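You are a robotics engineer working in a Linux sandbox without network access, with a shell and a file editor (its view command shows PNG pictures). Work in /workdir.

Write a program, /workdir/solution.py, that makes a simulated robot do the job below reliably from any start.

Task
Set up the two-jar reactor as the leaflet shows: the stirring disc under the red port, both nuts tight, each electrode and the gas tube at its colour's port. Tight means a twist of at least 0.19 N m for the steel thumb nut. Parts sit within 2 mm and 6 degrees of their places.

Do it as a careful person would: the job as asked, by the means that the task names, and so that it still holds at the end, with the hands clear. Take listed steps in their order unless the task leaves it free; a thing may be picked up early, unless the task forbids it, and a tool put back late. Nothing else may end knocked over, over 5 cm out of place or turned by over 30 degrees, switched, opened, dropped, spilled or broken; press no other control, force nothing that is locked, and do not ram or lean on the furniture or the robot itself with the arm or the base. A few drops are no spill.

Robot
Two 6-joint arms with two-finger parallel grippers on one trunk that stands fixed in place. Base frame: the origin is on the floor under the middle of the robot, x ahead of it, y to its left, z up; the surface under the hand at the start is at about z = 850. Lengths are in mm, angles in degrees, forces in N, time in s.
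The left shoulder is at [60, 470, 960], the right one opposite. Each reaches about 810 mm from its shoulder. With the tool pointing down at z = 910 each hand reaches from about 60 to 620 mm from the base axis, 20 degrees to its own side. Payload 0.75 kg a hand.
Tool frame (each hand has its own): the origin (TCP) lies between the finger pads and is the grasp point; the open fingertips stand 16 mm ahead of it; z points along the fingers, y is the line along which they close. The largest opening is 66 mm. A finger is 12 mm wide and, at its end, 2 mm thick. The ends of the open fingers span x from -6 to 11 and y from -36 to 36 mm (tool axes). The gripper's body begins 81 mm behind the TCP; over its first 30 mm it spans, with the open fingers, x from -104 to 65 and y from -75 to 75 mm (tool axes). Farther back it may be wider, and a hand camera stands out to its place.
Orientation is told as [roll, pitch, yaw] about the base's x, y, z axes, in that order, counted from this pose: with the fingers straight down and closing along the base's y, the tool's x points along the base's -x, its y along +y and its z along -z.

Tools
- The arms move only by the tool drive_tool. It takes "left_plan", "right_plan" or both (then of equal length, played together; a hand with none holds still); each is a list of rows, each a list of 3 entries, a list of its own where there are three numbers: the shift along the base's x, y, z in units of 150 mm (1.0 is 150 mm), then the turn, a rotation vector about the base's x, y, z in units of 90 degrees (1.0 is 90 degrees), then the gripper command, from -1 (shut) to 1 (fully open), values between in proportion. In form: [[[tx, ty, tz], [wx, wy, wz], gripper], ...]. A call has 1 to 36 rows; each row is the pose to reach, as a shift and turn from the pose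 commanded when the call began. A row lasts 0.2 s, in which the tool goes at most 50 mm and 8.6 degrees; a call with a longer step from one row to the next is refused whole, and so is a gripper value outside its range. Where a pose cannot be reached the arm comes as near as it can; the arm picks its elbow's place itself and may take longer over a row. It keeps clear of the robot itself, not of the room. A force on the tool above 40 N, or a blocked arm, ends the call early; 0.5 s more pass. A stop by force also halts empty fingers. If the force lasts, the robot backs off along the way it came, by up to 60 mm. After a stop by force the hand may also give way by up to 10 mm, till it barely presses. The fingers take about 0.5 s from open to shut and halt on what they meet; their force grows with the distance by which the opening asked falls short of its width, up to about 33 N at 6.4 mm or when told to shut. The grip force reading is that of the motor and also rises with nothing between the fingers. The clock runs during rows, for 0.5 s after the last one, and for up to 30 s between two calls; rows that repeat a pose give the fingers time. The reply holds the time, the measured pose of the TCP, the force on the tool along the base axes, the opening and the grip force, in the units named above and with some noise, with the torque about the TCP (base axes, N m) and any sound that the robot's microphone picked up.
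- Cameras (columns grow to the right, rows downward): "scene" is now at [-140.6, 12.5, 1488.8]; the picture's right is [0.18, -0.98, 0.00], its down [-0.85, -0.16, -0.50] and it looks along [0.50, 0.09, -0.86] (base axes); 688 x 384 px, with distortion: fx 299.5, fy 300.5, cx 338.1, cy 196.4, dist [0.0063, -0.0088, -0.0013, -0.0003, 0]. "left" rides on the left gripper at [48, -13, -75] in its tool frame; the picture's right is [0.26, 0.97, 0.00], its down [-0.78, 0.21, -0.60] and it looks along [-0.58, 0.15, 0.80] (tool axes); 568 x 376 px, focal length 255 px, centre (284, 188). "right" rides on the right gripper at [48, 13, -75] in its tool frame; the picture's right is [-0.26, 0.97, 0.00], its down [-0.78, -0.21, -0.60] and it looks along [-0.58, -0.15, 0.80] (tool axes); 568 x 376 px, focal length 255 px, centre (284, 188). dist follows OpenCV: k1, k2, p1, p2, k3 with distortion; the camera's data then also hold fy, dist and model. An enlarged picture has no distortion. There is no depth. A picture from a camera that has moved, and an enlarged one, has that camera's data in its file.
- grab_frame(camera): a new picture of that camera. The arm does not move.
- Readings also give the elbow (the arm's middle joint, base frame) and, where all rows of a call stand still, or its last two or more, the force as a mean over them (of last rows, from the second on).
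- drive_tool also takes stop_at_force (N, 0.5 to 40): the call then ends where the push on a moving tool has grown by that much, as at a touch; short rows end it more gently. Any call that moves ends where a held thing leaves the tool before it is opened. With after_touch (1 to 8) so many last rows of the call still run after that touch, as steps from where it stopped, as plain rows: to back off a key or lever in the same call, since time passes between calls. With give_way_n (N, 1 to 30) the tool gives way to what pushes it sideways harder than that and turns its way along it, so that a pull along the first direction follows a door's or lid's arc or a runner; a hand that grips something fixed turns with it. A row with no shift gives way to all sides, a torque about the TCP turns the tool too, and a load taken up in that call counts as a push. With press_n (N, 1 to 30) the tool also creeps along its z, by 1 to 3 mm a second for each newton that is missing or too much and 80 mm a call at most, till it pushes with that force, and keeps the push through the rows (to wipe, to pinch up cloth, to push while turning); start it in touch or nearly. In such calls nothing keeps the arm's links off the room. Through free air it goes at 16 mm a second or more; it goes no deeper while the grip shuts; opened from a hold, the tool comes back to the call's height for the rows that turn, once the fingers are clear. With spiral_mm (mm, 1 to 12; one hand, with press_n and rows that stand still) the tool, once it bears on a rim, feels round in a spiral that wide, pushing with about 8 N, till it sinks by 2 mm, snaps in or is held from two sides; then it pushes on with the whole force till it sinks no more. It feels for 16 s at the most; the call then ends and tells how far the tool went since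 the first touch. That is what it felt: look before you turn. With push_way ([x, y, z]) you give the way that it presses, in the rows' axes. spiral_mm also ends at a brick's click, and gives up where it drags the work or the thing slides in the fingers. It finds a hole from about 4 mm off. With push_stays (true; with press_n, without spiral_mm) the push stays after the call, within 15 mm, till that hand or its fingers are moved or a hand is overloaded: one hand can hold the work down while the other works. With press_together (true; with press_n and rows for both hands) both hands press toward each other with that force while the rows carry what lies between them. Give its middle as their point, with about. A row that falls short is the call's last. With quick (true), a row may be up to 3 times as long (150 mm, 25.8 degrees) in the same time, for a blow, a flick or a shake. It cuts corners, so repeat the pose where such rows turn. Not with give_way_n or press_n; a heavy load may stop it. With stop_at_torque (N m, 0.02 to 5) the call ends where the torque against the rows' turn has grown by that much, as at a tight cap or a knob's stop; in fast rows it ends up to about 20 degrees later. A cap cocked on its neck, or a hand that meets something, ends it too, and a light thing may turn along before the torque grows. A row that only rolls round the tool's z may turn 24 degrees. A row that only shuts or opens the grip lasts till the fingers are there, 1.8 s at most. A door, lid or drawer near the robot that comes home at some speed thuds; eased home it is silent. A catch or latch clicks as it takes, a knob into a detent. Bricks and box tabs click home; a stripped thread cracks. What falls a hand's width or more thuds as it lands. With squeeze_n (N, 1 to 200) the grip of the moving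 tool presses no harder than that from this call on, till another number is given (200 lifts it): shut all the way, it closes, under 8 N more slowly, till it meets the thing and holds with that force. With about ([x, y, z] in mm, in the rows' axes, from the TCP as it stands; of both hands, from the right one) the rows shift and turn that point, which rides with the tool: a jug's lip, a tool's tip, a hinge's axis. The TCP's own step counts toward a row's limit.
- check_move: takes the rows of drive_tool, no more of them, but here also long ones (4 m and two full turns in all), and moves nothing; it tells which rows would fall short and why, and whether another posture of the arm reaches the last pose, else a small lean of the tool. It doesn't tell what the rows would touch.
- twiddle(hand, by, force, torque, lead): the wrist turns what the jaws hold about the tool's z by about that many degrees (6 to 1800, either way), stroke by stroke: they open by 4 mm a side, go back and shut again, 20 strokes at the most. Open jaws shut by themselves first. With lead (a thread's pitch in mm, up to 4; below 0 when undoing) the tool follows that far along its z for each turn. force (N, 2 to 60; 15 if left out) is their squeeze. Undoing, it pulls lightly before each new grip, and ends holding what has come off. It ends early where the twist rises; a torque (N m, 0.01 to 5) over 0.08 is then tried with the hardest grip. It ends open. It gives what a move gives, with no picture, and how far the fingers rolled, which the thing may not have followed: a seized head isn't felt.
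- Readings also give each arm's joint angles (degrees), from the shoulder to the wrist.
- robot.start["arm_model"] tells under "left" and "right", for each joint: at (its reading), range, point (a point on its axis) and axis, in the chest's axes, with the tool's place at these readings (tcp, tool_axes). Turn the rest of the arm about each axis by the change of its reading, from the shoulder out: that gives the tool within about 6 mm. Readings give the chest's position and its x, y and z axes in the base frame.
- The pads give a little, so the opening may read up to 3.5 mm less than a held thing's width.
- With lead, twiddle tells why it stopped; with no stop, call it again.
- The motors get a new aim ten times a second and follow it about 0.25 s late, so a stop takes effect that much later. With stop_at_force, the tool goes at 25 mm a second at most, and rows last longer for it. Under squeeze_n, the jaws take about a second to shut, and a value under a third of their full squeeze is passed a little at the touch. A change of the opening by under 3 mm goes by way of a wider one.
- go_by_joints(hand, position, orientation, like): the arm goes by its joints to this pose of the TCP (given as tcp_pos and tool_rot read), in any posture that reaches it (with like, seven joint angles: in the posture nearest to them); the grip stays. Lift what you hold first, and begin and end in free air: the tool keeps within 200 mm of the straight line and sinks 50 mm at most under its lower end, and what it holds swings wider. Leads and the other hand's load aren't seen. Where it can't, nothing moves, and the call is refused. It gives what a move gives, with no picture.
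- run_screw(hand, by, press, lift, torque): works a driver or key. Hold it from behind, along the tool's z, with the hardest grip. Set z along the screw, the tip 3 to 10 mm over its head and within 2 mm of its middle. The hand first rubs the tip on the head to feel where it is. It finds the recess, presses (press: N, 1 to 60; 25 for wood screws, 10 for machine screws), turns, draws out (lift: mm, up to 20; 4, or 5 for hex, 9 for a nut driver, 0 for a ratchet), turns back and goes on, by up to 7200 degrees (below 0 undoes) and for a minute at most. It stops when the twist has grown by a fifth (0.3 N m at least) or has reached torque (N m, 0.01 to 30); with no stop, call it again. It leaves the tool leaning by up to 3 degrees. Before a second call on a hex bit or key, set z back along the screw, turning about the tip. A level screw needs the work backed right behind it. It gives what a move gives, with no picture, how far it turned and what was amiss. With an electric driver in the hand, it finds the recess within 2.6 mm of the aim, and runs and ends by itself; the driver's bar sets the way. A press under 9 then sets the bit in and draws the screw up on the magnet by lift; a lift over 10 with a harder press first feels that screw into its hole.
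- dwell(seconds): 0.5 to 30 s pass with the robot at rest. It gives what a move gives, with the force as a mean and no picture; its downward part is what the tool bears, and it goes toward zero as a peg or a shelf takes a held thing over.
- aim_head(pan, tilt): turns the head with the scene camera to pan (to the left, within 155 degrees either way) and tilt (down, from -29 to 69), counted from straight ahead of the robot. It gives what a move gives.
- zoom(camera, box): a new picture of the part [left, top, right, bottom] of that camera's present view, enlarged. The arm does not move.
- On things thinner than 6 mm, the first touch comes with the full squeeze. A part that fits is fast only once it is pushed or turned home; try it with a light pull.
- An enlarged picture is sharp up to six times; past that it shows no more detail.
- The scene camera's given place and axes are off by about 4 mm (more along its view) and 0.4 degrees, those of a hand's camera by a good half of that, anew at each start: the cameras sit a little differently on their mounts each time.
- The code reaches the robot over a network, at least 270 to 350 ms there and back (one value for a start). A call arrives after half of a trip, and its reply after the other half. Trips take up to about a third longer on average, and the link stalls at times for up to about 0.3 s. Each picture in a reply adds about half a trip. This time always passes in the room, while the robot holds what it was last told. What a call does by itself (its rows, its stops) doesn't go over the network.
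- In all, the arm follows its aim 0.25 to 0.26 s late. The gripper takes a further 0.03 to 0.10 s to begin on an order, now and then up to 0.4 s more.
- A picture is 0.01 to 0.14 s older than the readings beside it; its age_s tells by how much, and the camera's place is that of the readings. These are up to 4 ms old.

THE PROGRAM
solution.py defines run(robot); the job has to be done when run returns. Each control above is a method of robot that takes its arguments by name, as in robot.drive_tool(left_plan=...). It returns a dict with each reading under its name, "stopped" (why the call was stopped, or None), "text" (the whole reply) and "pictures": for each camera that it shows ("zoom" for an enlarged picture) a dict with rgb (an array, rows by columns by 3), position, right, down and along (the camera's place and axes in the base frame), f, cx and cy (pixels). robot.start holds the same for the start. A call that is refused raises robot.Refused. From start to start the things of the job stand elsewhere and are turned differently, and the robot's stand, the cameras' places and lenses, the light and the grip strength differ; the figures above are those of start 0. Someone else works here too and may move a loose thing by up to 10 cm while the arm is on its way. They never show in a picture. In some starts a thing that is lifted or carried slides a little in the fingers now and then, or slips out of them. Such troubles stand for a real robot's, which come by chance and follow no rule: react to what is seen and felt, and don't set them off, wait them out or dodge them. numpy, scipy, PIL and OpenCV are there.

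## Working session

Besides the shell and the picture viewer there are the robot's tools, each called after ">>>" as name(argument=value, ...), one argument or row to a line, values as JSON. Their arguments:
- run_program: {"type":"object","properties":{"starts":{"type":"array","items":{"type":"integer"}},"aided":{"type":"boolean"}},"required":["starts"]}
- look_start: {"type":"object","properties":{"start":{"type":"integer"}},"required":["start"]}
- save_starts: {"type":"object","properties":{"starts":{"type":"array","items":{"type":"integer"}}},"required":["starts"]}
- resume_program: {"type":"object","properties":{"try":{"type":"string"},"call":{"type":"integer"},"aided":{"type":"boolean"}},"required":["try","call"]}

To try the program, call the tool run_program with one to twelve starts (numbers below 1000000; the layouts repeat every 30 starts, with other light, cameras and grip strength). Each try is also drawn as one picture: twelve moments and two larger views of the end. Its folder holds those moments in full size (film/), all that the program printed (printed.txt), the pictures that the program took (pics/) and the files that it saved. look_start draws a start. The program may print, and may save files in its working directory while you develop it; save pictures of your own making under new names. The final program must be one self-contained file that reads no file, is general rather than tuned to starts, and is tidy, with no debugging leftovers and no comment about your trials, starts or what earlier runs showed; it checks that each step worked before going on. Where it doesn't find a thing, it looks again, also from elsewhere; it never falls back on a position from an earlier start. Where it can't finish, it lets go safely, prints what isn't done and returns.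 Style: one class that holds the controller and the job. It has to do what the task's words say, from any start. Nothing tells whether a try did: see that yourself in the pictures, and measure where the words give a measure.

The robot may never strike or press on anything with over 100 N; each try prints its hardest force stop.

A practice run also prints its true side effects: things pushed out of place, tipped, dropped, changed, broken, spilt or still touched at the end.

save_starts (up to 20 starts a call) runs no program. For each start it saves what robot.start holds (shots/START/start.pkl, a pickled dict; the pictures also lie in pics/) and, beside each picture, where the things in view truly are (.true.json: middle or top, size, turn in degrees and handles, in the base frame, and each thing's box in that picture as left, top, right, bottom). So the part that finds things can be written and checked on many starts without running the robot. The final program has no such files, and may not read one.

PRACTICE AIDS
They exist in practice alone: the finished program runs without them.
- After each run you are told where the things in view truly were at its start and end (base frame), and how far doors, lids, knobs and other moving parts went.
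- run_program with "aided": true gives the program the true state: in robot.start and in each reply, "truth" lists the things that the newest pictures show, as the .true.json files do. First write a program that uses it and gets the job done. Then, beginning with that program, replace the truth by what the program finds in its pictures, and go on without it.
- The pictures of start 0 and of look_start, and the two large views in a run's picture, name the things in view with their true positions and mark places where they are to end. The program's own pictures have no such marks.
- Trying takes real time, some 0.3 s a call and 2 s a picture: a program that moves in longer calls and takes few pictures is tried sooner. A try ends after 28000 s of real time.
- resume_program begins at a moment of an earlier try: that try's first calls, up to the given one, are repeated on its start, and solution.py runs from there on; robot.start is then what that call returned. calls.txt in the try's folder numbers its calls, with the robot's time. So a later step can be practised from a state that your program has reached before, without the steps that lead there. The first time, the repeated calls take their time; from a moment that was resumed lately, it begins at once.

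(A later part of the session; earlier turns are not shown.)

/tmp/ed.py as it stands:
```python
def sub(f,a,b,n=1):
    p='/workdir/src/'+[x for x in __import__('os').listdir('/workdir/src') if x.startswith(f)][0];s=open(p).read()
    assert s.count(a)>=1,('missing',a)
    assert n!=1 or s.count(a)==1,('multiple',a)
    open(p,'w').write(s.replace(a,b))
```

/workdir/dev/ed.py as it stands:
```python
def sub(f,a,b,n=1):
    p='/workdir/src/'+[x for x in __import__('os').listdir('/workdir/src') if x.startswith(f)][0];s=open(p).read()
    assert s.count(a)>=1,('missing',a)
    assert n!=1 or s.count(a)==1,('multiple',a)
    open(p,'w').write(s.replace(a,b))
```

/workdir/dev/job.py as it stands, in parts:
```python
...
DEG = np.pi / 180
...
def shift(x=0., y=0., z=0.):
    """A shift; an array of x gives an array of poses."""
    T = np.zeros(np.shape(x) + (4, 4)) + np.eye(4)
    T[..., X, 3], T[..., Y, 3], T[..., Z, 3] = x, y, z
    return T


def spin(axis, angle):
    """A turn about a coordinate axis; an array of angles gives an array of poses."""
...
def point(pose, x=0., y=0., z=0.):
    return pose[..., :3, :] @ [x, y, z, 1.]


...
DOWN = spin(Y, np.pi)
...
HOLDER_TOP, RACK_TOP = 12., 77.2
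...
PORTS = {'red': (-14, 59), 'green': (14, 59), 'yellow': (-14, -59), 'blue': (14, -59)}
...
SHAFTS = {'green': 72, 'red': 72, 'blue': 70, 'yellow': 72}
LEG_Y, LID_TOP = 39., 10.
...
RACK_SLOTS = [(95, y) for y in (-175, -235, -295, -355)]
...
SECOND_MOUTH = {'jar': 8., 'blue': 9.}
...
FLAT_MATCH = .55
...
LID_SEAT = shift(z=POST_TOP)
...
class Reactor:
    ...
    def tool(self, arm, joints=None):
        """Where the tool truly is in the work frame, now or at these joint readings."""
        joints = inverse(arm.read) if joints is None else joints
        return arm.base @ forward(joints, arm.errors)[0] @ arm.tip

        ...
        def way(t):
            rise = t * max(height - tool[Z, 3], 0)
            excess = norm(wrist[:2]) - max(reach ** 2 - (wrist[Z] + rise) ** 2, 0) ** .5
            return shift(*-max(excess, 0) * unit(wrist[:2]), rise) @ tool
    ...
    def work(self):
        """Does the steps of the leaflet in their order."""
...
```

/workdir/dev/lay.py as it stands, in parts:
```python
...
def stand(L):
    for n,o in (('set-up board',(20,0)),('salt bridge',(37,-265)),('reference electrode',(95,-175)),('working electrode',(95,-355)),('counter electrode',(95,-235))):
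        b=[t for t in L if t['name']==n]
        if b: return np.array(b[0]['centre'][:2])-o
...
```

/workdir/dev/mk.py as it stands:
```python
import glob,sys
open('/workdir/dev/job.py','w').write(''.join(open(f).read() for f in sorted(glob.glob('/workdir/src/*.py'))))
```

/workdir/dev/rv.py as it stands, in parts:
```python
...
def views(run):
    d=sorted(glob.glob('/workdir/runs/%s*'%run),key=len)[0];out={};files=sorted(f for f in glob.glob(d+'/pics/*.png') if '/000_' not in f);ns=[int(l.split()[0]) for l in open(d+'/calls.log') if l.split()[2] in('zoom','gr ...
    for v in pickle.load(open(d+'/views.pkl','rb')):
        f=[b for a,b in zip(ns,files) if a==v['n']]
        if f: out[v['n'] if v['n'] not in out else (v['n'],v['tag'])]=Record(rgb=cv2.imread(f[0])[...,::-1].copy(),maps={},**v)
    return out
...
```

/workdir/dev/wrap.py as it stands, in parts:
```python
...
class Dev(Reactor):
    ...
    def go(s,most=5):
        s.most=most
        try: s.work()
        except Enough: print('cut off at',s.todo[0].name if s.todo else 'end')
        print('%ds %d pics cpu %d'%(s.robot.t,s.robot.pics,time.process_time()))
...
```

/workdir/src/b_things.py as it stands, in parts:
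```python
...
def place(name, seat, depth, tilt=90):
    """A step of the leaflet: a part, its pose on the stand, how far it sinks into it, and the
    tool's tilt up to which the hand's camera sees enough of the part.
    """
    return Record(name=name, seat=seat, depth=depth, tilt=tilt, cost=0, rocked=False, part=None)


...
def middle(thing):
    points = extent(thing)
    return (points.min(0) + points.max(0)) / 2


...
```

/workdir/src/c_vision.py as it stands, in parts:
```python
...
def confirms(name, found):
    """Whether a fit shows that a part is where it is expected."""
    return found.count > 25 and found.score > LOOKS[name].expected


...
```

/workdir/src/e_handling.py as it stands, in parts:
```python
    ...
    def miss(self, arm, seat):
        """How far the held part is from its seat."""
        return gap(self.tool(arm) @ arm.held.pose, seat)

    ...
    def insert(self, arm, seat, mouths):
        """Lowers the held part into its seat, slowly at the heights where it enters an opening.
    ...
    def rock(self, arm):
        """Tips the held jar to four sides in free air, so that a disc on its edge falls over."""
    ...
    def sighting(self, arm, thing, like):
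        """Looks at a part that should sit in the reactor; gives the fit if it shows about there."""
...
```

View /workdir/pics/m.png

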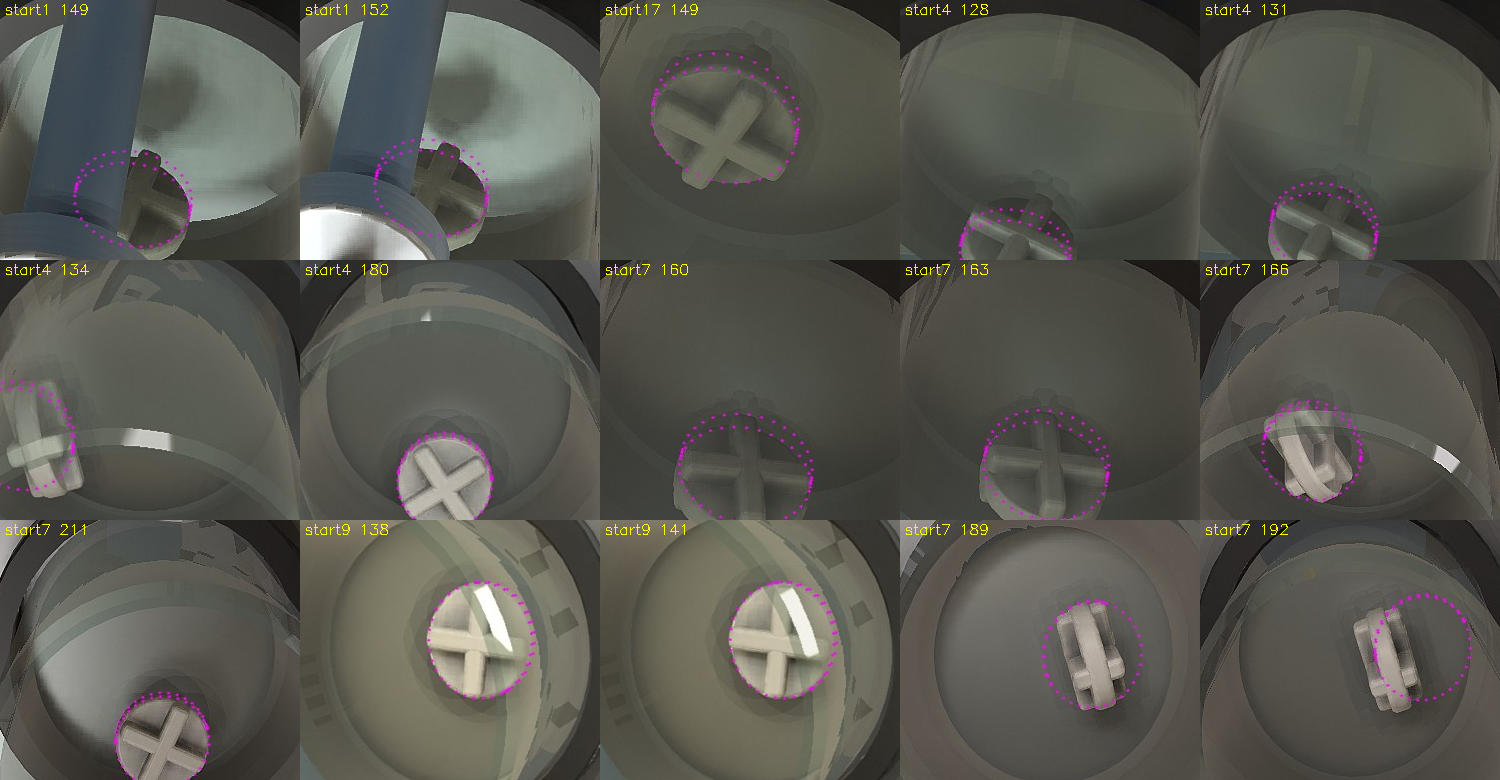

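```bash
cd /workdir/dev; cat > p6.py <<'EOF'
from ed import sub
sub('e','''            height, slack = self.miss(arm, seat)[Z], 0.
''','''            height, slack, free = self.miss(arm, seat)[Z], 0., max(arm.force[Z], 0)
''')
sub('e','''                if height < -1.5 or slack > (4 if height < 1.5 else 6 if height < 3 or at_rim else 13):
                    break
''','''                most = 4 if height < 1.5 else 6 if height < 3 or at_rim else 13
                if height < -1.5 or slack > most or arm.force[Z] - free > HARDEST_PUSH:
                    break
''')
sub('b',"SECOND_MOUTH = {'jar': 8., 'blue': 9.}\n","SECOND_MOUTH, RACK_SHELF, HARDEST_PUSH = {'jar': 8., 'blue': 9.}, 29.5, 10.\n")
sub('e','''            self.insert(arm, seat, [depth, SECOND_MOUTH.get(name, depth)])
''','''            shelf = [RACK_SHELF] if depth > RACK_SHELF and seat[Z, 3] < 20 else []
            self.insert(arm, seat, [depth, SECOND_MOUTH.get(name, depth), *shelf])
''')
sub('e','''            depth = SHAFTS[name]
            holes = [shift(*at, RACK_TOP) for at in RACK_SLOTS]
            holes.append(self.stand.pose @ LID_SEAT @ shift(*PORTS['blue'], LID_TOP))
            taken = np.array([middle(b)[:2] for b in self.loose + self.placed if b.name in PORTS])
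            return [[place(name, back @ hole @ shift(z=-depth), depth) for hole in holes
                     if norm(taken - hole[:2, 3], axis=1).min() > 15]]
''','''            port = self.stand.pose @ LID_SEAT @ shift(*PORTS['blue'], LID_TOP)
            taken = np.array([middle(b)[:2] for b in self.loose + self.placed if b.name in PORTS])
            return [[place(name, back @ hole @ shift(z=-SHAFTS[name]), SHAFTS[name])
                     for hole in holes if norm(taken - hole[:2, 3], axis=1).min() > 15]
                    for holes in ([port], [shift(*at, RACK_TOP) for at in RACK_SLOTS])]
''')
sub('e','''        """Looks at a part that should sit in the reactor; gives the fit if it shows about there."""
''','''        """Looks at a part that should sit in the reactor; gives the fit if it shows about there.

        From one side a disc on its edge may look like a flat one, so it has to pass in two views.
        """
''')
sub('e','''        on_stand = inv(self.stand.pose) @ thing.pose
        for distance, turn in ((70, 0), (120, 0), (70, 70)):''','''        on_stand, passed = inv(self.stand.pose) @ thing.pose, 0
        for distance, turn in ((70, 0), (70, 80), (120, -40), (120, 20)):''')
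sub('e','''            if confirms(thing.name, found) and (not disc or found.score > FLAT_MATCH):
                return found''','''            passed += found.score * found.count > FLAT_MATCH if disc else confirms(thing.name, found)
            if passed > disc:
                return found''')
sub('b',"FLAT_MATCH = .55\n","FLAT_MATCH = 33\n")
sub('e',"if not self.sighting(arm, step.part, self.tool(arm)):","if not self.sighting(arm, step.part, DOWN):")
sub('e','''    def rock(self, arm):
        """Tips the held jar to four sides in free air, so that a disc on its edge falls over."""
        tips = np.array([np.eye(4)] + [spin(axis, s * 42 * DEG) for axis in (X, Y) for s in (-1, 1)])
''','''    def rock(self, arm, seat):
        """Tips the held jar to four sides in free air, so that a disc on its edge falls over.

        The last of them is the side that will lie under the red port.
        """
        x, y, _ = point(inv(seat), *PORTS['red'])
        sides = spin(Z, np.arctan2(y, x) + np.array([90, -90, 180, 0]) * DEG)
        tips = np.r_[[np.eye(4)], sides @ spin(Y, 42 * DEG) @ inv(sides)]
''')
sub('e',"self.rock(way.arm)","self.rock(way.arm, way.seat)")
EOF
python3 p6.py; python3 mk.py; sed -n '/def insert/,/def drop_in/p' ../src/e_handling.py; grep -n "sighting" ../src/e_handling.py
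```

```text
    def insert(self, arm, seat, mouths):
        """Lowers the held part into its seat, slowly at the heights where it enters an opening.

        Where it bears on a rim, it is lifted, measured anew and set down a little to one side.
        """
        self.settle(arm, shift(z=mouths[0] + 9) @ seat @ inv(arm.held.pose), 1.2, 3)
        self.check_hold(arm)
        heading = np.arctan2(*self.tool(arm)[1::-1, X])
        for peck in PECKS:
            aim = shift(*point(spin(Z, heading), *peck)) @ seat
            height, slack, free = self.miss(arm, seat)[Z], 0., max(arm.force[Z], 0)
            for _ in range(40):
                mouth = max([m for m in mouths if m - 2.5 < height], default=-9)
                drop = np.clip(min(height - mouth - 6, height + 1), 2.2, 12)
                if self.sink(arm, aim, drop):
                    self.check_hold(arm)
                    raise Trouble('the %s was stopped on its way in' % arm.held.name)
                before, height = height, self.miss(arm, seat)[Z]
                slack = slack + drop - (before - height) if before - height < .5 * drop else 0
                self.trace('down', self.miss(arm, aim), slack, arm.force)
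                at_rim = min(abs(height - np.array(mouths))) < 2.5
                most = 4 if height < 1.5 else 6 if height < 3 or at_rim else 13
                if height < -1.5 or slack > most or arm.force[Z] - free > HARDEST_PUSH:
                    break
            if arm.held.name == 'jar' and 3 < height < mouths[0] + 2:
                self.send(arm, [arm.read] * 2, press_n=4, spiral_mm=3, push_way=self.downward(arm))
                height, slack = self.miss(arm, seat)[Z] - 1, 0
                self.trace('spiral', self.miss(arm, aim), self.reply['stopped'])
            self.drive(arm, [np.array([0, 0, max(slack - 1, 0), 0, 0, 0])])
            if height < 3:
                return
            self.settle(arm, shift(z=height + 8) @ aim @ inv(arm.held.pose), 3, 2.5)
            self.trace('stall', height)
            self.measure_held(arm)
        raise Trouble('the %s does not go in' % arm.held.name)

    def drop_in(self, arm, seat, depth):
359:    def sighting(self, arm, thing, like):
396:        seen = self.sighting(arm, nut, self.nut_grip(arm, nut))
503:        seen = self.sighting(arm, thing, self.tool(arm))
574:            if not self.sighting(arm, step.part, DOWN):
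```

```bash
cd /workdir/dev; python3 - <<'EOF'
from ed import sub
sub('e',"if passed > disc:","if passed == (2 if disc else 1):")
EOF
python3 mk.py; cat > t_rock.py <<'EOF'
from sim import *
class S2(Sim):
    def sighting(s,arm,thing,like):
        r=super().sighting(arm,thing,like)
        return None if thing.name=='disc' and s.rockings<1 else r
s=S2(int(sys.argv[1]));s.plans=[];s.work();print(' '.join(s.plans))
EOF
(timeout 400 python3 t_rock.py 17 > /tmp/o1.txt 2>&1 &); timeout 400 python3 t_rock.py 1; sleep 5; cat /tmp/o1.txt; rm -rf ../src_bak4; cp -r ../src ../src_bak4
cat > ../solution.py <<'EOF'
import sys; sys.path.insert(0,'/workdir/dev')
from wrap import *
def run(robot): Dev(robot).go()
EOF
```

```text
   ! 121 jar range [-42.0  20.0  72.0  -1.0 123.0 -13.0]
All steps of the leaflet are done.
pull3 pull2 bus:l25/5 nut:l50/20 jar:l20/1 jar:l0/0 dis:l0/0 jar:l0/0 col:l20/1 col:l0/0 lid:r-40/16 nut:l-10/1 nut:r15/1 bus:l5/0 bus:l10/0 bus:l20/2 gre:r35/13 gre:l-35/7 red:r-60/17 blu:r35/5 yel:r30/4 bri:r-55/14
All steps of the leaflet are done.
pull2 pull2 bus:l-45/14 jar:l0/0 jar:l0/0 dis:l-5/0 jar:l0/0 col:l0/0 col:l0/0 lid:l15/1 nut:l5/9 nut:l10/23 bus:l0/0 bus:l10/0 bus:l10/0 gre:l20/2 red:r35/8 red:l5/0 blu:r40/7 yel:l-40/7 bri:l40/7
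```

>>> run_program(
  starts=[39,41,42,44,45,47,48,31,34,46],
  aided=true,
)

```text
start 39: the program ran to its end; ended at 1841 s after 967 calls; force stops 0; side effects: none; picture: runs/036_start39/film.png
truly, at the start (base frame, mm): cell jar middle [288.0, 233.0, 891.0], turned 30.0 degrees; sealing collar middle [369.0, 360.0, 863.0], turned 91.0 degrees; cell jar middle [405.0, 240.0, 891.0], turned -90.0 degrees; sealing collar middle [272.0, 432.0, 863.0], turned 29.0 degrees; stirring disc middle [355.0, 412.0, 861.0], turned -90.0 degrees; cell lid middle [293.0, -205.0, 861.0], turned -90.0 degrees; bushing middle [499.0, 378.0, 859.0], turned -83.0 degrees; bushing middle [262.0, 327.0, 865.0], turned 26.0 degrees; bushing middle [400.0, 23.0, 865.0], turned -45.0 degrees; working electrode middle [430.0, -295.0, 912.0], turned -90.0 degrees; reference electrode middle [430.0, -115.0, 912.0], turned -90.0 degrees; counter electrode middle [430.0, -175.0, 912.0], turned -90.0 degrees; gas tube middle [430.0, -235.0, 915.0], turned -90.0 degrees; salt bridge middle [372.0, -205.0, 930.0], turned -90.0 degrees; steel thumb nut middle [400.0, 129.0, 862.0], turned 87.0 degrees; steel thumb nut middle [430.0, -45.0, 862.0], turned -90.0 degrees
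truly, at the end (base frame, mm): cell jar middle [336.0, 8.0, 905.0], turned -59.0 degrees; cell jar middle [336.0, 112.0, 905.0], turned -29.0 degrees; cell lid middle [337.0, 60.0, 953.0], turned -90.0 degrees; bushing middle [322.0, 119.0, 958.0], turned 22.0 degrees; bushing middle [351.0, 119.0, 958.0], turned 22.0 degrees; working electrode middle [322.0, 119.0, 946.0], turned -151.0 degrees; reference electrode middle [351.0, 119.0, 946.0], turned -106.0 degrees; counter electrode middle [321.0, 0.0, 946.0], turned -45.0 degrees; gas tube middle [350.0, 1.0, 940.0], turned -45.0 degrees; salt bridge middle [336.0, 60.0, 955.0], turned -90.0 degrees; steel thumb nut middle [336.0, -38.0, 965.0], turned 171.0 degrees; steel thumb nut middle [336.0, 158.0, 965.0], turned -21.0 degrees; notebook middle [380.0, -645.0, 856.0], turned -94.0 degrees; medium stir bar middle [584.0, -585.0, 858.0], turned -96.0 degrees; long stir bar middle [600.0, -585.0, 858.0], turned -88.0 degrees; glass dish middle [600.0, -585.0, 856.0], turned -90.0 degrees
survey 102s 30 pics cpu 56 missing [] bushing(63,-34):3mm,0deg bushing(-74,270):4mm,0deg
All steps of the leaflet are done.
1840s 190 pics cpu 230

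start 41: the program ran to its end; ended at 1900 s after 975 calls; force stops 0; side effects: none; picture: runs/036_start41/film.png
truly, at the start (base frame, mm): cell jar middle [251.0, 213.0, 891.0], turned 11.0 degrees; sealing collar middle [222.0, 319.0, 863.0], turned 89.0 degrees; cell jar middle [355.0, 190.0, 891.0], turned -90.0 degrees; sealing collar middle [256.0, 404.0, 863.0], turned 17.0 degrees; stirring disc middle [325.0, 380.0, 861.0], turned -2.0 degrees; cell lid middle [243.0, -255.0, 861.0], turned -90.0 degrees; bushing middle [336.0, 309.0, 865.0], turned 22.0 degrees; bushing middle [451.0, -149.0, 859.0], turned 127.0 degrees; bushing middle [202.0, -33.0, 865.0], turned -44.0 degrees; working electrode middle [380.0, -345.0, 912.0], turned -90.0 degrees; reference electrode middle [380.0, -165.0, 912.0], turned -90.0 degrees; counter electrode middle [380.0, -225.0, 912.0], turned -90.0 degrees; gas tube middle [380.0, -285.0, 915.0], turned -90.0 degrees; salt bridge middle [322.0, -255.0, 930.0], turned -90.0 degrees; steel thumb nut middle [359.0, 134.0, 862.0], turned -11.0 degrees; steel thumb nut middle [380.0, -95.0, 862.0], turned -90.0 degrees
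truly, at the end (base frame, mm): cell jar middle [286.0, -42.0, 905.0], turned -49.0 degrees; sealing collar middle [287.0, -42.0, 940.0], turned -31.0 degrees; cell jar middle [286.0, 62.0, 905.0], turned -28.0 degrees; sealing collar middle [287.0, 63.0, 940.0], turned -74.0 degrees; stirring disc middle [286.0, 63.0, 879.0], turned -2.0 degrees; cell lid middle [287.0, 10.0, 953.0], turned -90.0 degrees; bushing middle [300.0, 68.0, 958.0], turned 22.0 degrees; bushing middle [272.0, 70.0, 958.0], turned -32.0 degrees; working electrode middle [273.0, 70.0, 946.0], turned -151.0 degrees; reference electrode middle [301.0, 69.0, 946.0], turned -30.0 degrees; counter electrode middle [272.0, -49.0, 946.0], turned -60.0 degrees; gas tube middle [300.0, -48.0, 940.0], turned -45.0 degrees; salt bridge middle [287.0, 11.0, 955.0], turned -90.0 degrees; steel thumb nut middle [286.0, 108.0, 965.0], turned 104.0 degrees; steel thumb nut middle [285.0, -88.0, 965.0], turned 149.0 degrees; notebook middle [330.0, -695.0, 856.0], turned -94.0 degrees
survey 128s 44 pics cpu 69 missing [] collar(-27,395):4mm,14deg
Mishap: the collar is not where it was.
Mishap: the nut slipped out of the fingers.
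All steps of the leaflet are done.
1899s 214 pics cpu 308

start 42: the program ran to its end; ended at 2088 s after 1148 calls; force stops 0; side effects: none; picture: runs/036_start42/film.png
truly, at the start (base frame, mm): cell jar middle [290.0, 353.0, 891.0], turned -109.0 degrees; sealing collar middle [449.0, 468.0, 863.0], turned 144.0 degrees; cell jar middle [405.0, 290.0, 891.0], turned -90.0 degrees; sealing collar middle [405.0, 385.0, 863.0], turned -90.0 degrees; stirring disc middle [331.0, 570.0, 855.0], turned 73.0 degrees; cell lid middle [293.0, -155.0, 861.0], turned -90.0 degrees; bushing middle [273.0, 87.0, 865.0], turned 81.0 degrees; bushing middle [258.0, -18.0, 865.0], turned 136.0 degrees; working electrode middle [430.0, -245.0, 912.0], turned -90.0 degrees; reference electrode middle [430.0, -65.0, 912.0], turned -90.0 degrees; counter electrode middle [430.0, -125.0, 912.0], turned -90.0 degrees; gas tube middle [430.0, -185.0, 915.0], turned -90.0 degrees; salt bridge middle [372.0, -155.0, 930.0], turned -90.0 degrees; steel thumb nut middle [430.0, 215.0, 862.0], turned -90.0 degrees; steel thumb nut middle [436.0, 22.0, 862.0], turned 93.0 degrees; set-up board middle [355.0, 110.0, 891.0], turned -90.0 degrees
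truly, at the end (base frame, mm): cell jar middle [333.0, 55.0, 905.0], turned -66.0 degrees; sealing collar middle [336.0, 159.0, 940.0], turned -175.0 degrees; cell jar middle [336.0, 159.0, 905.0], turned -16.0 degrees; stirring disc middle [336.0, 159.0, 879.0], turned 71.0 degrees; cell lid middle [334.0, 107.0, 953.0], turned -92.0 degrees; bushing middle [349.0, 164.0, 958.0], turned 68.0 degrees; bushing middle [321.0, 167.0, 958.0], turned 111.0 degrees; working electrode middle [321.0, 167.0, 946.0], turned -157.0 degrees; reference electrode middle [349.0, 164.0, 946.0], turned -106.0 degrees; counter electrode middle [317.0, 49.0, 946.0], turned -137.0 degrees; gas tube middle [346.0, 47.0, 940.0], turned -112.0 degrees; salt bridge middle [334.0, 107.0, 955.0], turned -92.0 degrees; steel thumb nut middle [337.0, 205.0, 965.0], turned -171.0 degrees; steel thumb nut middle [331.0, 9.0, 965.0], turned 86.0 degrees; notebook middle [380.0, -595.0, 856.0], turned -94.0 degrees; medium stir bar middle [584.0, -535.0, 858.0], turned -96.0 degrees
survey 113s 40 pics cpu 63 missing []
Mishap: the bushing is not where it was.
All steps of the leaflet are done.
2087s 230 pics cpu 315

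start 44: the program ran to its end; ended at 1936 s after 1105 calls; force stops 0; side effects: none; picture: runs/036_start44/film.png
truly, at the start (base frame, mm): cell jar middle [220.0, 180.0, 891.0], turned 130.0 degrees; sealing collar middle [257.0, 285.0, 863.0], turned -90.0 degrees; cell jar middle [355.0, 190.0, 891.0], turned -90.0 degrees; sealing collar middle [348.0, 318.0, 863.0], turned -43.0 degrees; stirring disc middle [287.0, 393.0, 861.0], turned 77.0 degrees; cell lid middle [243.0, -255.0, 861.0], turned -90.0 degrees; bushing middle [225.0, -9.0, 865.0], turned 110.0 degrees; bushing middle [225.0, -42.0, 865.0], turned 72.0 degrees; bushing middle [203.0, 96.0, 865.0], turned 103.0 degrees; working electrode middle [380.0, -345.0, 912.0], turned -90.0 degrees; reference electrode middle [380.0, -165.0, 912.0], turned -90.0 degrees; counter electrode middle [380.0, -225.0, 912.0], turned -90.0 degrees; gas tube middle [380.0, -285.0, 915.0], turned -90.0 degrees; salt bridge middle [322.0, -255.0, 930.0], turned -90.0 degrees; steel thumb nut middle [357.0, 82.0, 862.0], turned -12.0 degrees; steel thumb nut middle [380.0, -95.0, 862.0], turned -90.0 degrees
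truly, at the end (base frame, mm): cell jar middle [284.0, -43.0, 905.0], turned 69.0 degrees; sealing collar middle [284.0, -43.0, 940.0], turned -164.0 degrees; cell jar middle [285.0, 62.0, 905.0], turned -30.0 degrees; sealing collar middle [285.0, 62.0, 940.0], turned 3.0 degrees; stirring disc middle [285.0, 62.0, 879.0], turned 92.0 degrees; cell lid middle [284.0, 9.0, 953.0], turned -90.0 degrees; bushing middle [270.0, 67.0, 958.0], turned 67.0 degrees; bushing middle [298.0, 67.0, 958.0], turned 138.0 degrees; working electrode middle [270.0, 67.0, 946.0], turned -151.0 degrees; reference electrode middle [298.0, 67.0, 946.0], turned -7.0 degrees; counter electrode middle [271.0, -49.0, 946.0], turned 111.0 degrees; gas tube middle [298.0, -50.0, 940.0], turned -45.0 degrees; salt bridge middle [285.0, 8.0, 955.0], turned -90.0 degrees; steel thumb nut middle [284.0, -88.0, 965.0], turned 64.0 degrees; steel thumb nut middle [285.0, 108.0, 965.0], turned -21.0 degrees; notebook middle [330.0, -695.0, 856.0], turned -94.0 degrees
survey 106s 31 pics cpu 60 missing []
All steps of the leaflet are done.
1936s 206 pics cpu 242

start 45: the program ran to its end; ended at 1887 s after 988 calls; force stops 0; side effects: none; picture: runs/036_start45/film.png
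truly, at the start (base frame, mm): cell jar middle [422.0, 159.0, 891.0], turned 121.0 degrees; sealing collar middle [408.0, 427.0, 857.0], turned -87.0 degrees; cell jar middle [505.0, 140.0, 891.0], turned -90.0 degrees; sealing collar middle [518.0, 322.0, 863.0], turned 13.0 degrees; stirring disc middle [448.0, 237.0, 861.0], turned -150.0 degrees; cell lid middle [427.0, -287.0, 861.0], turned -89.0 degrees; bushing middle [605.0, -197.0, 859.0], turned -18.0 degrees; bushing middle [497.0, 208.0, 865.0], turned -35.0 degrees; bushing middle [579.0, -235.0, 859.0], turned 172.0 degrees; working electrode middle [530.0, -395.0, 912.0], turned -90.0 degrees; reference electrode middle [530.0, -215.0, 912.0], turned -90.0 degrees; counter electrode middle [530.0, -275.0, 912.0], turned -90.0 degrees; gas tube middle [530.0, -335.0, 915.0], turned -90.0 degrees; salt bridge middle [472.0, -305.0, 930.0], turned -90.0 degrees; steel thumb nut middle [507.0, 78.0, 862.0], turned -42.0 degrees; steel thumb nut middle [530.0, -145.0, 862.0], turned -90.0 degrees
truly, at the end (base frame, mm): cell jar middle [435.0, -92.0, 905.0], turned 46.0 degrees; sealing collar middle [432.0, 12.0, 940.0], turned -175.0 degrees; cell jar middle [433.0, 12.0, 905.0], turned -148.0 degrees; stirring disc middle [436.0, 12.0, 879.0], turned 152.0 degrees; cell lid middle [434.0, -39.0, 953.0], turned -88.0 degrees; bushing middle [417.0, 20.0, 958.0], turned -109.0 degrees; bushing middle [447.0, 20.0, 958.0], turned -110.0 degrees; bushing middle [422.0, -98.0, 958.0], turned 159.0 degrees; working electrode middle [417.0, 20.0, 946.0], turned -47.0 degrees; reference electrode middle [447.0, 19.0, 946.0], turned -48.0 degrees; counter electrode middle [422.0, -98.0, 946.0], turned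 -58.0 degrees; gas tube middle [449.0, -98.0, 940.0], turned -43.0 degrees; salt bridge middle [433.0, -40.0, 955.0], turned -88.0 degrees; steel thumb nut middle [432.0, 58.0, 965.0], turned -78.0 degrees; steel thumb nut middle [437.0, -138.0, 965.0], turned -70.0 degrees; notebook middle [480.0, -745.0, 856.0], turned -94.0 degrees
survey 98s 35 pics cpu 52 missing []
All steps of the leaflet are done.
1887s 201 pics cpu 280

start 47: the program ran to its end; ended at 1969 s after 1052 calls; force stops 0; side effects: none; picture: runs/036_start47/film.png
truly, at the start (base frame, mm): cell jar middle [257.0, 340.0, 891.0], turned -90.0 degrees; sealing collar middle [387.0, 604.0, 857.0], turned -39.0 degrees; cell jar middle [355.0, 340.0, 891.0], turned -90.0 degrees; sealing collar middle [341.0, 449.0, 863.0], turned 105.0 degrees; stirring disc middle [277.0, 515.0, 861.0], turned -84.0 degrees; cell lid middle [243.0, -105.0, 861.0], turned -90.0 degrees; bushing middle [356.0, 109.0, 865.0], turned -119.0 degrees; bushing middle [213.0, 66.0, 865.0], turned 14.0 degrees; bushing middle [293.0, 7.0, 865.0], turned -16.0 degrees; reference electrode middle [380.0, -15.0, 912.0], turned -90.0 degrees; counter electrode middle [380.0, -75.0, 912.0], turned -90.0 degrees; gas tube middle [380.0, -135.0, 915.0], turned -90.0 degrees; salt bridge middle [322.0, -105.0, 930.0], turned -90.0 degrees; steel thumb nut middle [390.0, 252.0, 862.0], turned -18.0 degrees; steel thumb nut middle [380.0, 55.0, 862.0], turned -90.0 degrees; two-jar reactor leaflet middle [517.0, 240.0, 983.0], turned -90.0 degrees
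truly, at the end (base frame, mm): cell jar middle [282.0, 107.0, 905.0], turned -46.0 degrees; cell jar middle [284.0, 211.0, 905.0], turned -16.0 degrees; cell lid middle [282.0, 158.0, 953.0], turned -91.0 degrees; bushing middle [266.0, 100.0, 958.0], turned 21.0 degrees; working electrode middle [269.0, 218.0, 946.0], turned 44.0 degrees; reference electrode middle [297.0, 218.0, 946.0], turned -36.0 degrees; counter electrode middle [266.0, 99.0, 946.0], turned -3.0 degrees; gas tube middle [294.0, 99.0, 940.0], turned -136.0 degrees; salt bridge middle [282.0, 158.0, 955.0], turned -91.0 degrees; steel thumb nut middle [285.0, 257.0, 965.0], turned 96.0 degrees; steel thumb nut middle [280.0, 61.0, 965.0], turned 7.0 degrees; notebook middle [330.0, -545.0, 856.0], turned -94.0 degrees; two-jar reactor leaflet middle [517.0, 240.0, 983.0], turned -90.0 degrees; medium stir bar middle [534.0, -485.0, 858.0], turned -96.0 degrees; marker pen middle [495.0, -600.0, 859.0], turned -84.0 degrees; long stir bar middle [550.0, -485.0, 858.0], turned -88.0 degrees
truly, parts that move: heat knob turns from 0 (shut) to 280 (open) degrees: 0 at the start, 0 to 0 on the way, 0 at the end
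survey 105s 36 pics cpu 54 missing []
All steps of the leaflet are done.
1968s 210 pics cpu 255

start 48: the program ran to its end; ended at 2164 s after 1145 calls; force stops 0; side effects: none; picture: runs/036_start48/film.png
truly, at the start (base frame, mm): cell jar middle [303.0, 222.0, 891.0], turned 71.0 degrees; sealing collar middle [342.0, 350.0, 863.0], turned -145.0 degrees; cell jar middle [405.0, 240.0, 891.0], turned -90.0 degrees; sealing collar middle [438.0, 439.0, 863.0], turned 134.0 degrees; stirring disc middle [303.0, 463.0, 855.0], turned 87.0 degrees; cell lid middle [293.0, -205.0, 861.0], turned -90.0 degrees; bushing middle [262.0, -15.0, 865.0], turned -89.0 degrees; bushing middle [481.0, -193.0, 859.0], turned -40.0 degrees; bushing middle [403.0, 69.0, 865.0], turned -2.0 degrees; working electrode middle [430.0, -295.0, 912.0], turned -90.0 degrees; reference electrode middle [430.0, -115.0, 912.0], turned -90.0 degrees; counter electrode middle [430.0, -175.0, 912.0], turned -90.0 degrees; gas tube middle [430.0, -235.0, 915.0], turned -90.0 degrees; salt bridge middle [372.0, -205.0, 930.0], turned -90.0 degrees; steel thumb nut middle [412.0, 149.0, 862.0], turned 17.0 degrees; steel thumb nut middle [441.0, -48.0, 862.0], turned 24.0 degrees
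truly, at the end (base frame, mm): cell jar middle [335.0, 8.0, 905.0], turned 21.0 degrees; cell jar middle [335.0, 113.0, 905.0], turned -135.0 degrees; sealing collar middle [334.0, 113.0, 940.0], turned 179.0 degrees; cell lid middle [335.0, 61.0, 953.0], turned -90.0 degrees; bushing middle [321.0, 120.0, 958.0], turned -80.0 degrees; bushing middle [349.0, 120.0, 958.0], turned 170.0 degrees; working electrode middle [321.0, 120.0, 946.0], turned -136.0 degrees; reference electrode middle [349.0, 120.0, 946.0], turned -99.0 degrees; counter electrode middle [321.0, 3.0, 946.0], turned -45.0 degrees; gas tube middle [349.0, 3.0, 940.0], turned -45.0 degrees; salt bridge middle [336.0, 62.0, 955.0], turned -90.0 degrees; steel thumb nut middle [335.0, -37.0, 965.0], turned 34.0 degrees; steel thumb nut middle [336.0, 159.0, 965.0], turned 86.0 degrees; notebook middle [380.0, -645.0, 856.0], turned -94.0 degrees; medium stir bar middle [584.0, -585.0, 858.0], turned -96.0 degrees; long stir bar middle [600.0, -585.0, 858.0], turned -88.0 degrees
truly, parts that move: heat knob turns from 0 (shut) to 280 (open) degrees: 0 at the start, 0 to 0 on the way, 0 at the end
survey 111s 37 pics cpu 61 missing []
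Mishap: the jar is not where it was.
Mishap: the nut does not get tight.
All steps of the leaflet are done.
2164s 217 pics cpu 287

start 31: the program ran to its end; ended at 1318 s after 698 calls; force stops 0; side effects: none; picture: runs/036_start31/film.png
truly, at the start (base frame, mm): cell jar middle [378.0, 298.0, 891.0], turned -40.0 degrees; sealing collar middle [379.0, 439.0, 863.0], turned 55.0 degrees; cell jar middle [491.0, 229.0, 891.0], turned -28.0 degrees; sealing collar middle [524.0, 431.0, 863.0], turned 49.0 degrees; stirring disc middle [446.0, 349.0, 861.0], turned 126.0 degrees; cell lid middle [393.0, -205.0, 861.0], turned -90.0 degrees; bushing middle [537.0, 60.0, 868.0], turned -70.0 degrees; bushing middle [378.0, 191.0, 865.0], turned 80.0 degrees; bushing middle [349.0, -6.0, 865.0], turned -178.0 degrees; working electrode middle [530.0, -295.0, 912.0], turned -90.0 degrees; reference electrode middle [530.0, -115.0, 912.0], turned -90.0 degrees; counter electrode middle [530.0, -175.0, 912.0], turned -90.0 degrees; gas tube middle [530.0, -235.0, 915.0], turned -90.0 degrees; salt bridge middle [472.0, -205.0, 930.0], turned -90.0 degrees; steel thumb nut middle [530.0, 165.0, 862.0], turned -90.0 degrees; steel thumb nut middle [525.0, -55.0, 862.0], turned -80.0 degrees
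truly, at the end (base frame, mm): cell jar middle [435.0, 7.0, 905.0], turned -101.0 degrees; cell jar middle [435.0, 111.0, 905.0], turned 46.0 degrees; sealing collar middle [435.0, 112.0, 940.0], turned 91.0 degrees; cell lid middle [435.0, 59.0, 953.0], turned -90.0 degrees; bushing middle [371.0, 19.0, 865.0], turned -25.0 degrees; bushing middle [378.0, 190.0, 865.0], turned 80.0 degrees; bushing middle [349.0, -7.0, 865.0], turned -178.0 degrees; working electrode middle [530.0, -296.0, 912.0], turned -90.0 degrees; counter electrode middle [530.0, -176.0, 912.0], turned -90.0 degrees; gas tube middle [530.0, -236.0, 915.0], turned -90.0 degrees; salt bridge middle [472.0, -206.0, 930.0], turned -90.0 degrees; steel thumb nut middle [435.0, 157.0, 965.0], turned 176.0 degrees; steel thumb nut middle [519.0, -27.0, 862.0], turned -83.0 degrees; jar stand middle [435.0, 59.0, 913.0], turned -90.0 degrees; set-up board middle [455.0, 59.0, 891.0], turned -90.0 degrees; two-jar reactor leaflet middle [667.0, 140.0, 983.0], turned -90.0 degrees
survey 93s 35 pics cpu 46 missing []
Mishap: the nut has gone from under the hand.
Mishap: the nut does not get tight.
Mishap: the nut does not get tight.
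Mishap: the nut does not get tight.
Mishap: there is no way to take the nut.
Mishap: there is no way to take the nut.
cut off at nut
1316s 140 pics cpu 244

start 34: the program ran to its end; ended at 1925 s after 1042 calls; force stops 0; side effects: none; picture: runs/036_start34/film.png
truly, at the start (base frame, mm): cell jar middle [369.0, 182.0, 891.0], turned -70.0 degrees; sealing collar middle [334.0, 334.0, 863.0], turned 36.0 degrees; cell jar middle [474.0, 200.0, 891.0], turned -5.0 degrees; sealing collar middle [395.0, 482.0, 857.0], turned 54.0 degrees; stirring disc middle [424.0, 324.0, 861.0], turned -50.0 degrees; cell lid middle [352.0, -318.0, 861.0], turned 98.0 degrees; bushing middle [396.0, -151.0, 865.0], turned -89.0 degrees; bushing middle [485.0, 288.0, 865.0], turned -88.0 degrees; bushing middle [487.0, -40.0, 868.0], turned -90.0 degrees; working electrode middle [480.0, -345.0, 912.0], turned -90.0 degrees; reference electrode middle [480.0, -165.0, 912.0], turned -90.0 degrees; counter electrode middle [480.0, -225.0, 912.0], turned -90.0 degrees; gas tube middle [480.0, -285.0, 915.0], turned -90.0 degrees; salt bridge middle [422.0, -255.0, 930.0], turned -90.0 degrees; steel thumb nut middle [480.0, 115.0, 862.0], turned -90.0 degrees; steel thumb nut middle [480.0, -95.0, 862.0], turned -90.0 degrees
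truly, at the end (base frame, mm): cell jar middle [385.0, -42.0, 905.0], turned -131.0 degrees; sealing collar middle [384.0, -42.0, 940.0], turned -71.0 degrees; cell jar middle [385.0, 62.0, 905.0], turned 55.0 degrees; sealing collar middle [384.0, 62.0, 940.0], turned 111.0 degrees; cell lid middle [385.0, 11.0, 953.0], turned -90.0 degrees; bushing middle [370.0, 69.0, 958.0], turned -68.0 degrees; bushing middle [398.0, 69.0, 958.0], turned -158.0 degrees; working electrode middle [370.0, 69.0, 946.0], turned -135.0 degrees; reference electrode middle [398.0, 69.0, 946.0], turned -45.0 degrees; counter electrode middle [370.0, -49.0, 946.0], turned -60.0 degrees; gas tube middle [398.0, -49.0, 940.0], turned -45.0 degrees; salt bridge middle [384.0, 10.0, 955.0], turned -90.0 degrees; steel thumb nut middle [385.0, 108.0, 965.0], turned -141.0 degrees; steel thumb nut middle [385.0, -88.0, 965.0], turned 57.0 degrees; notebook middle [430.0, -695.0, 856.0], turned -94.0 degrees
survey 106s 33 pics cpu 58 missing [] bushing(9,-158):3mm,0deg
All steps of the leaflet are done.
1925s 204 pics cpu 249

start 46: the program ran to its end; ended at 2482 s after 1324 calls; force stops 0; side effects: none; picture: runs/036_start46/film.png
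truly, at the start (base frame, mm): cell jar middle [357.0, 290.0, 891.0], turned -90.0 degrees; sealing collar middle [468.0, 561.0, 857.0], turned -157.0 degrees; cell jar middle [455.0, 290.0, 891.0], turned -90.0 degrees; sealing collar middle [473.0, 441.0, 863.0], turned -5.0 degrees; stirring disc middle [399.0, 499.0, 861.0], turned -14.0 degrees; cell lid middle [350.0, -229.0, 861.0], turned -90.0 degrees; bushing middle [487.0, 110.0, 868.0], turned -90.0 degrees; bushing middle [302.0, 247.0, 865.0], turned 129.0 degrees; working electrode middle [480.0, -245.0, 912.0], turned -90.0 degrees; reference electrode middle [480.0, -65.0, 912.0], turned -90.0 degrees; counter electrode middle [480.0, -125.0, 912.0], turned -90.0 degrees; gas tube middle [480.0, -185.0, 915.0], turned -90.0 degrees; salt bridge middle [422.0, -155.0, 930.0], turned -90.0 degrees; steel thumb nut middle [480.0, 215.0, 862.0], turned -90.0 degrees; steel thumb nut middle [451.0, 1.0, 862.0], turned -8.0 degrees; notebook middle [430.0, -595.0, 856.0], turned -94.0 degrees
truly, at the end (base frame, mm): cell jar middle [381.0, 56.0, 905.0], turned -15.0 degrees; sealing collar middle [385.0, 160.0, 940.0], turned -120.0 degrees; cell jar middle [385.0, 160.0, 905.0], turned -27.0 degrees; stirring disc middle [375.0, 168.0, 879.0], turned -13.0 degrees; cell lid middle [382.0, 109.0, 953.0], turned -92.0 degrees; bushing middle [366.0, 49.0, 958.0], turned -69.0 degrees; bushing middle [369.0, 168.0, 958.0], turned -24.0 degrees; bushing middle [397.0, 167.0, 958.0], turned 160.0 degrees; working electrode middle [369.0, 168.0, 946.0], turned -136.0 degrees; reference electrode middle [397.0, 167.0, 946.0], turned -78.0 degrees; counter electrode middle [366.0, 49.0, 946.0], turned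 -123.0 degrees; gas tube middle [393.0, 49.0, 940.0], turned -137.0 degrees; salt bridge middle [382.0, 109.0, 955.0], turned -92.0 degrees; steel thumb nut middle [386.0, 206.0, 965.0], turned -173.0 degrees; steel thumb nut middle [380.0, 10.0, 965.0], turned 19.0 degrees; notebook middle [430.0, -595.0, 856.0], turned -94.0 degrees
survey 95s 34 pics cpu 49 missing [] bushing(156,-155):3mm,0deg
Mishap: the bushing does not go in.
All steps of the leaflet are done.
2482s 260 pics cpu 353
```

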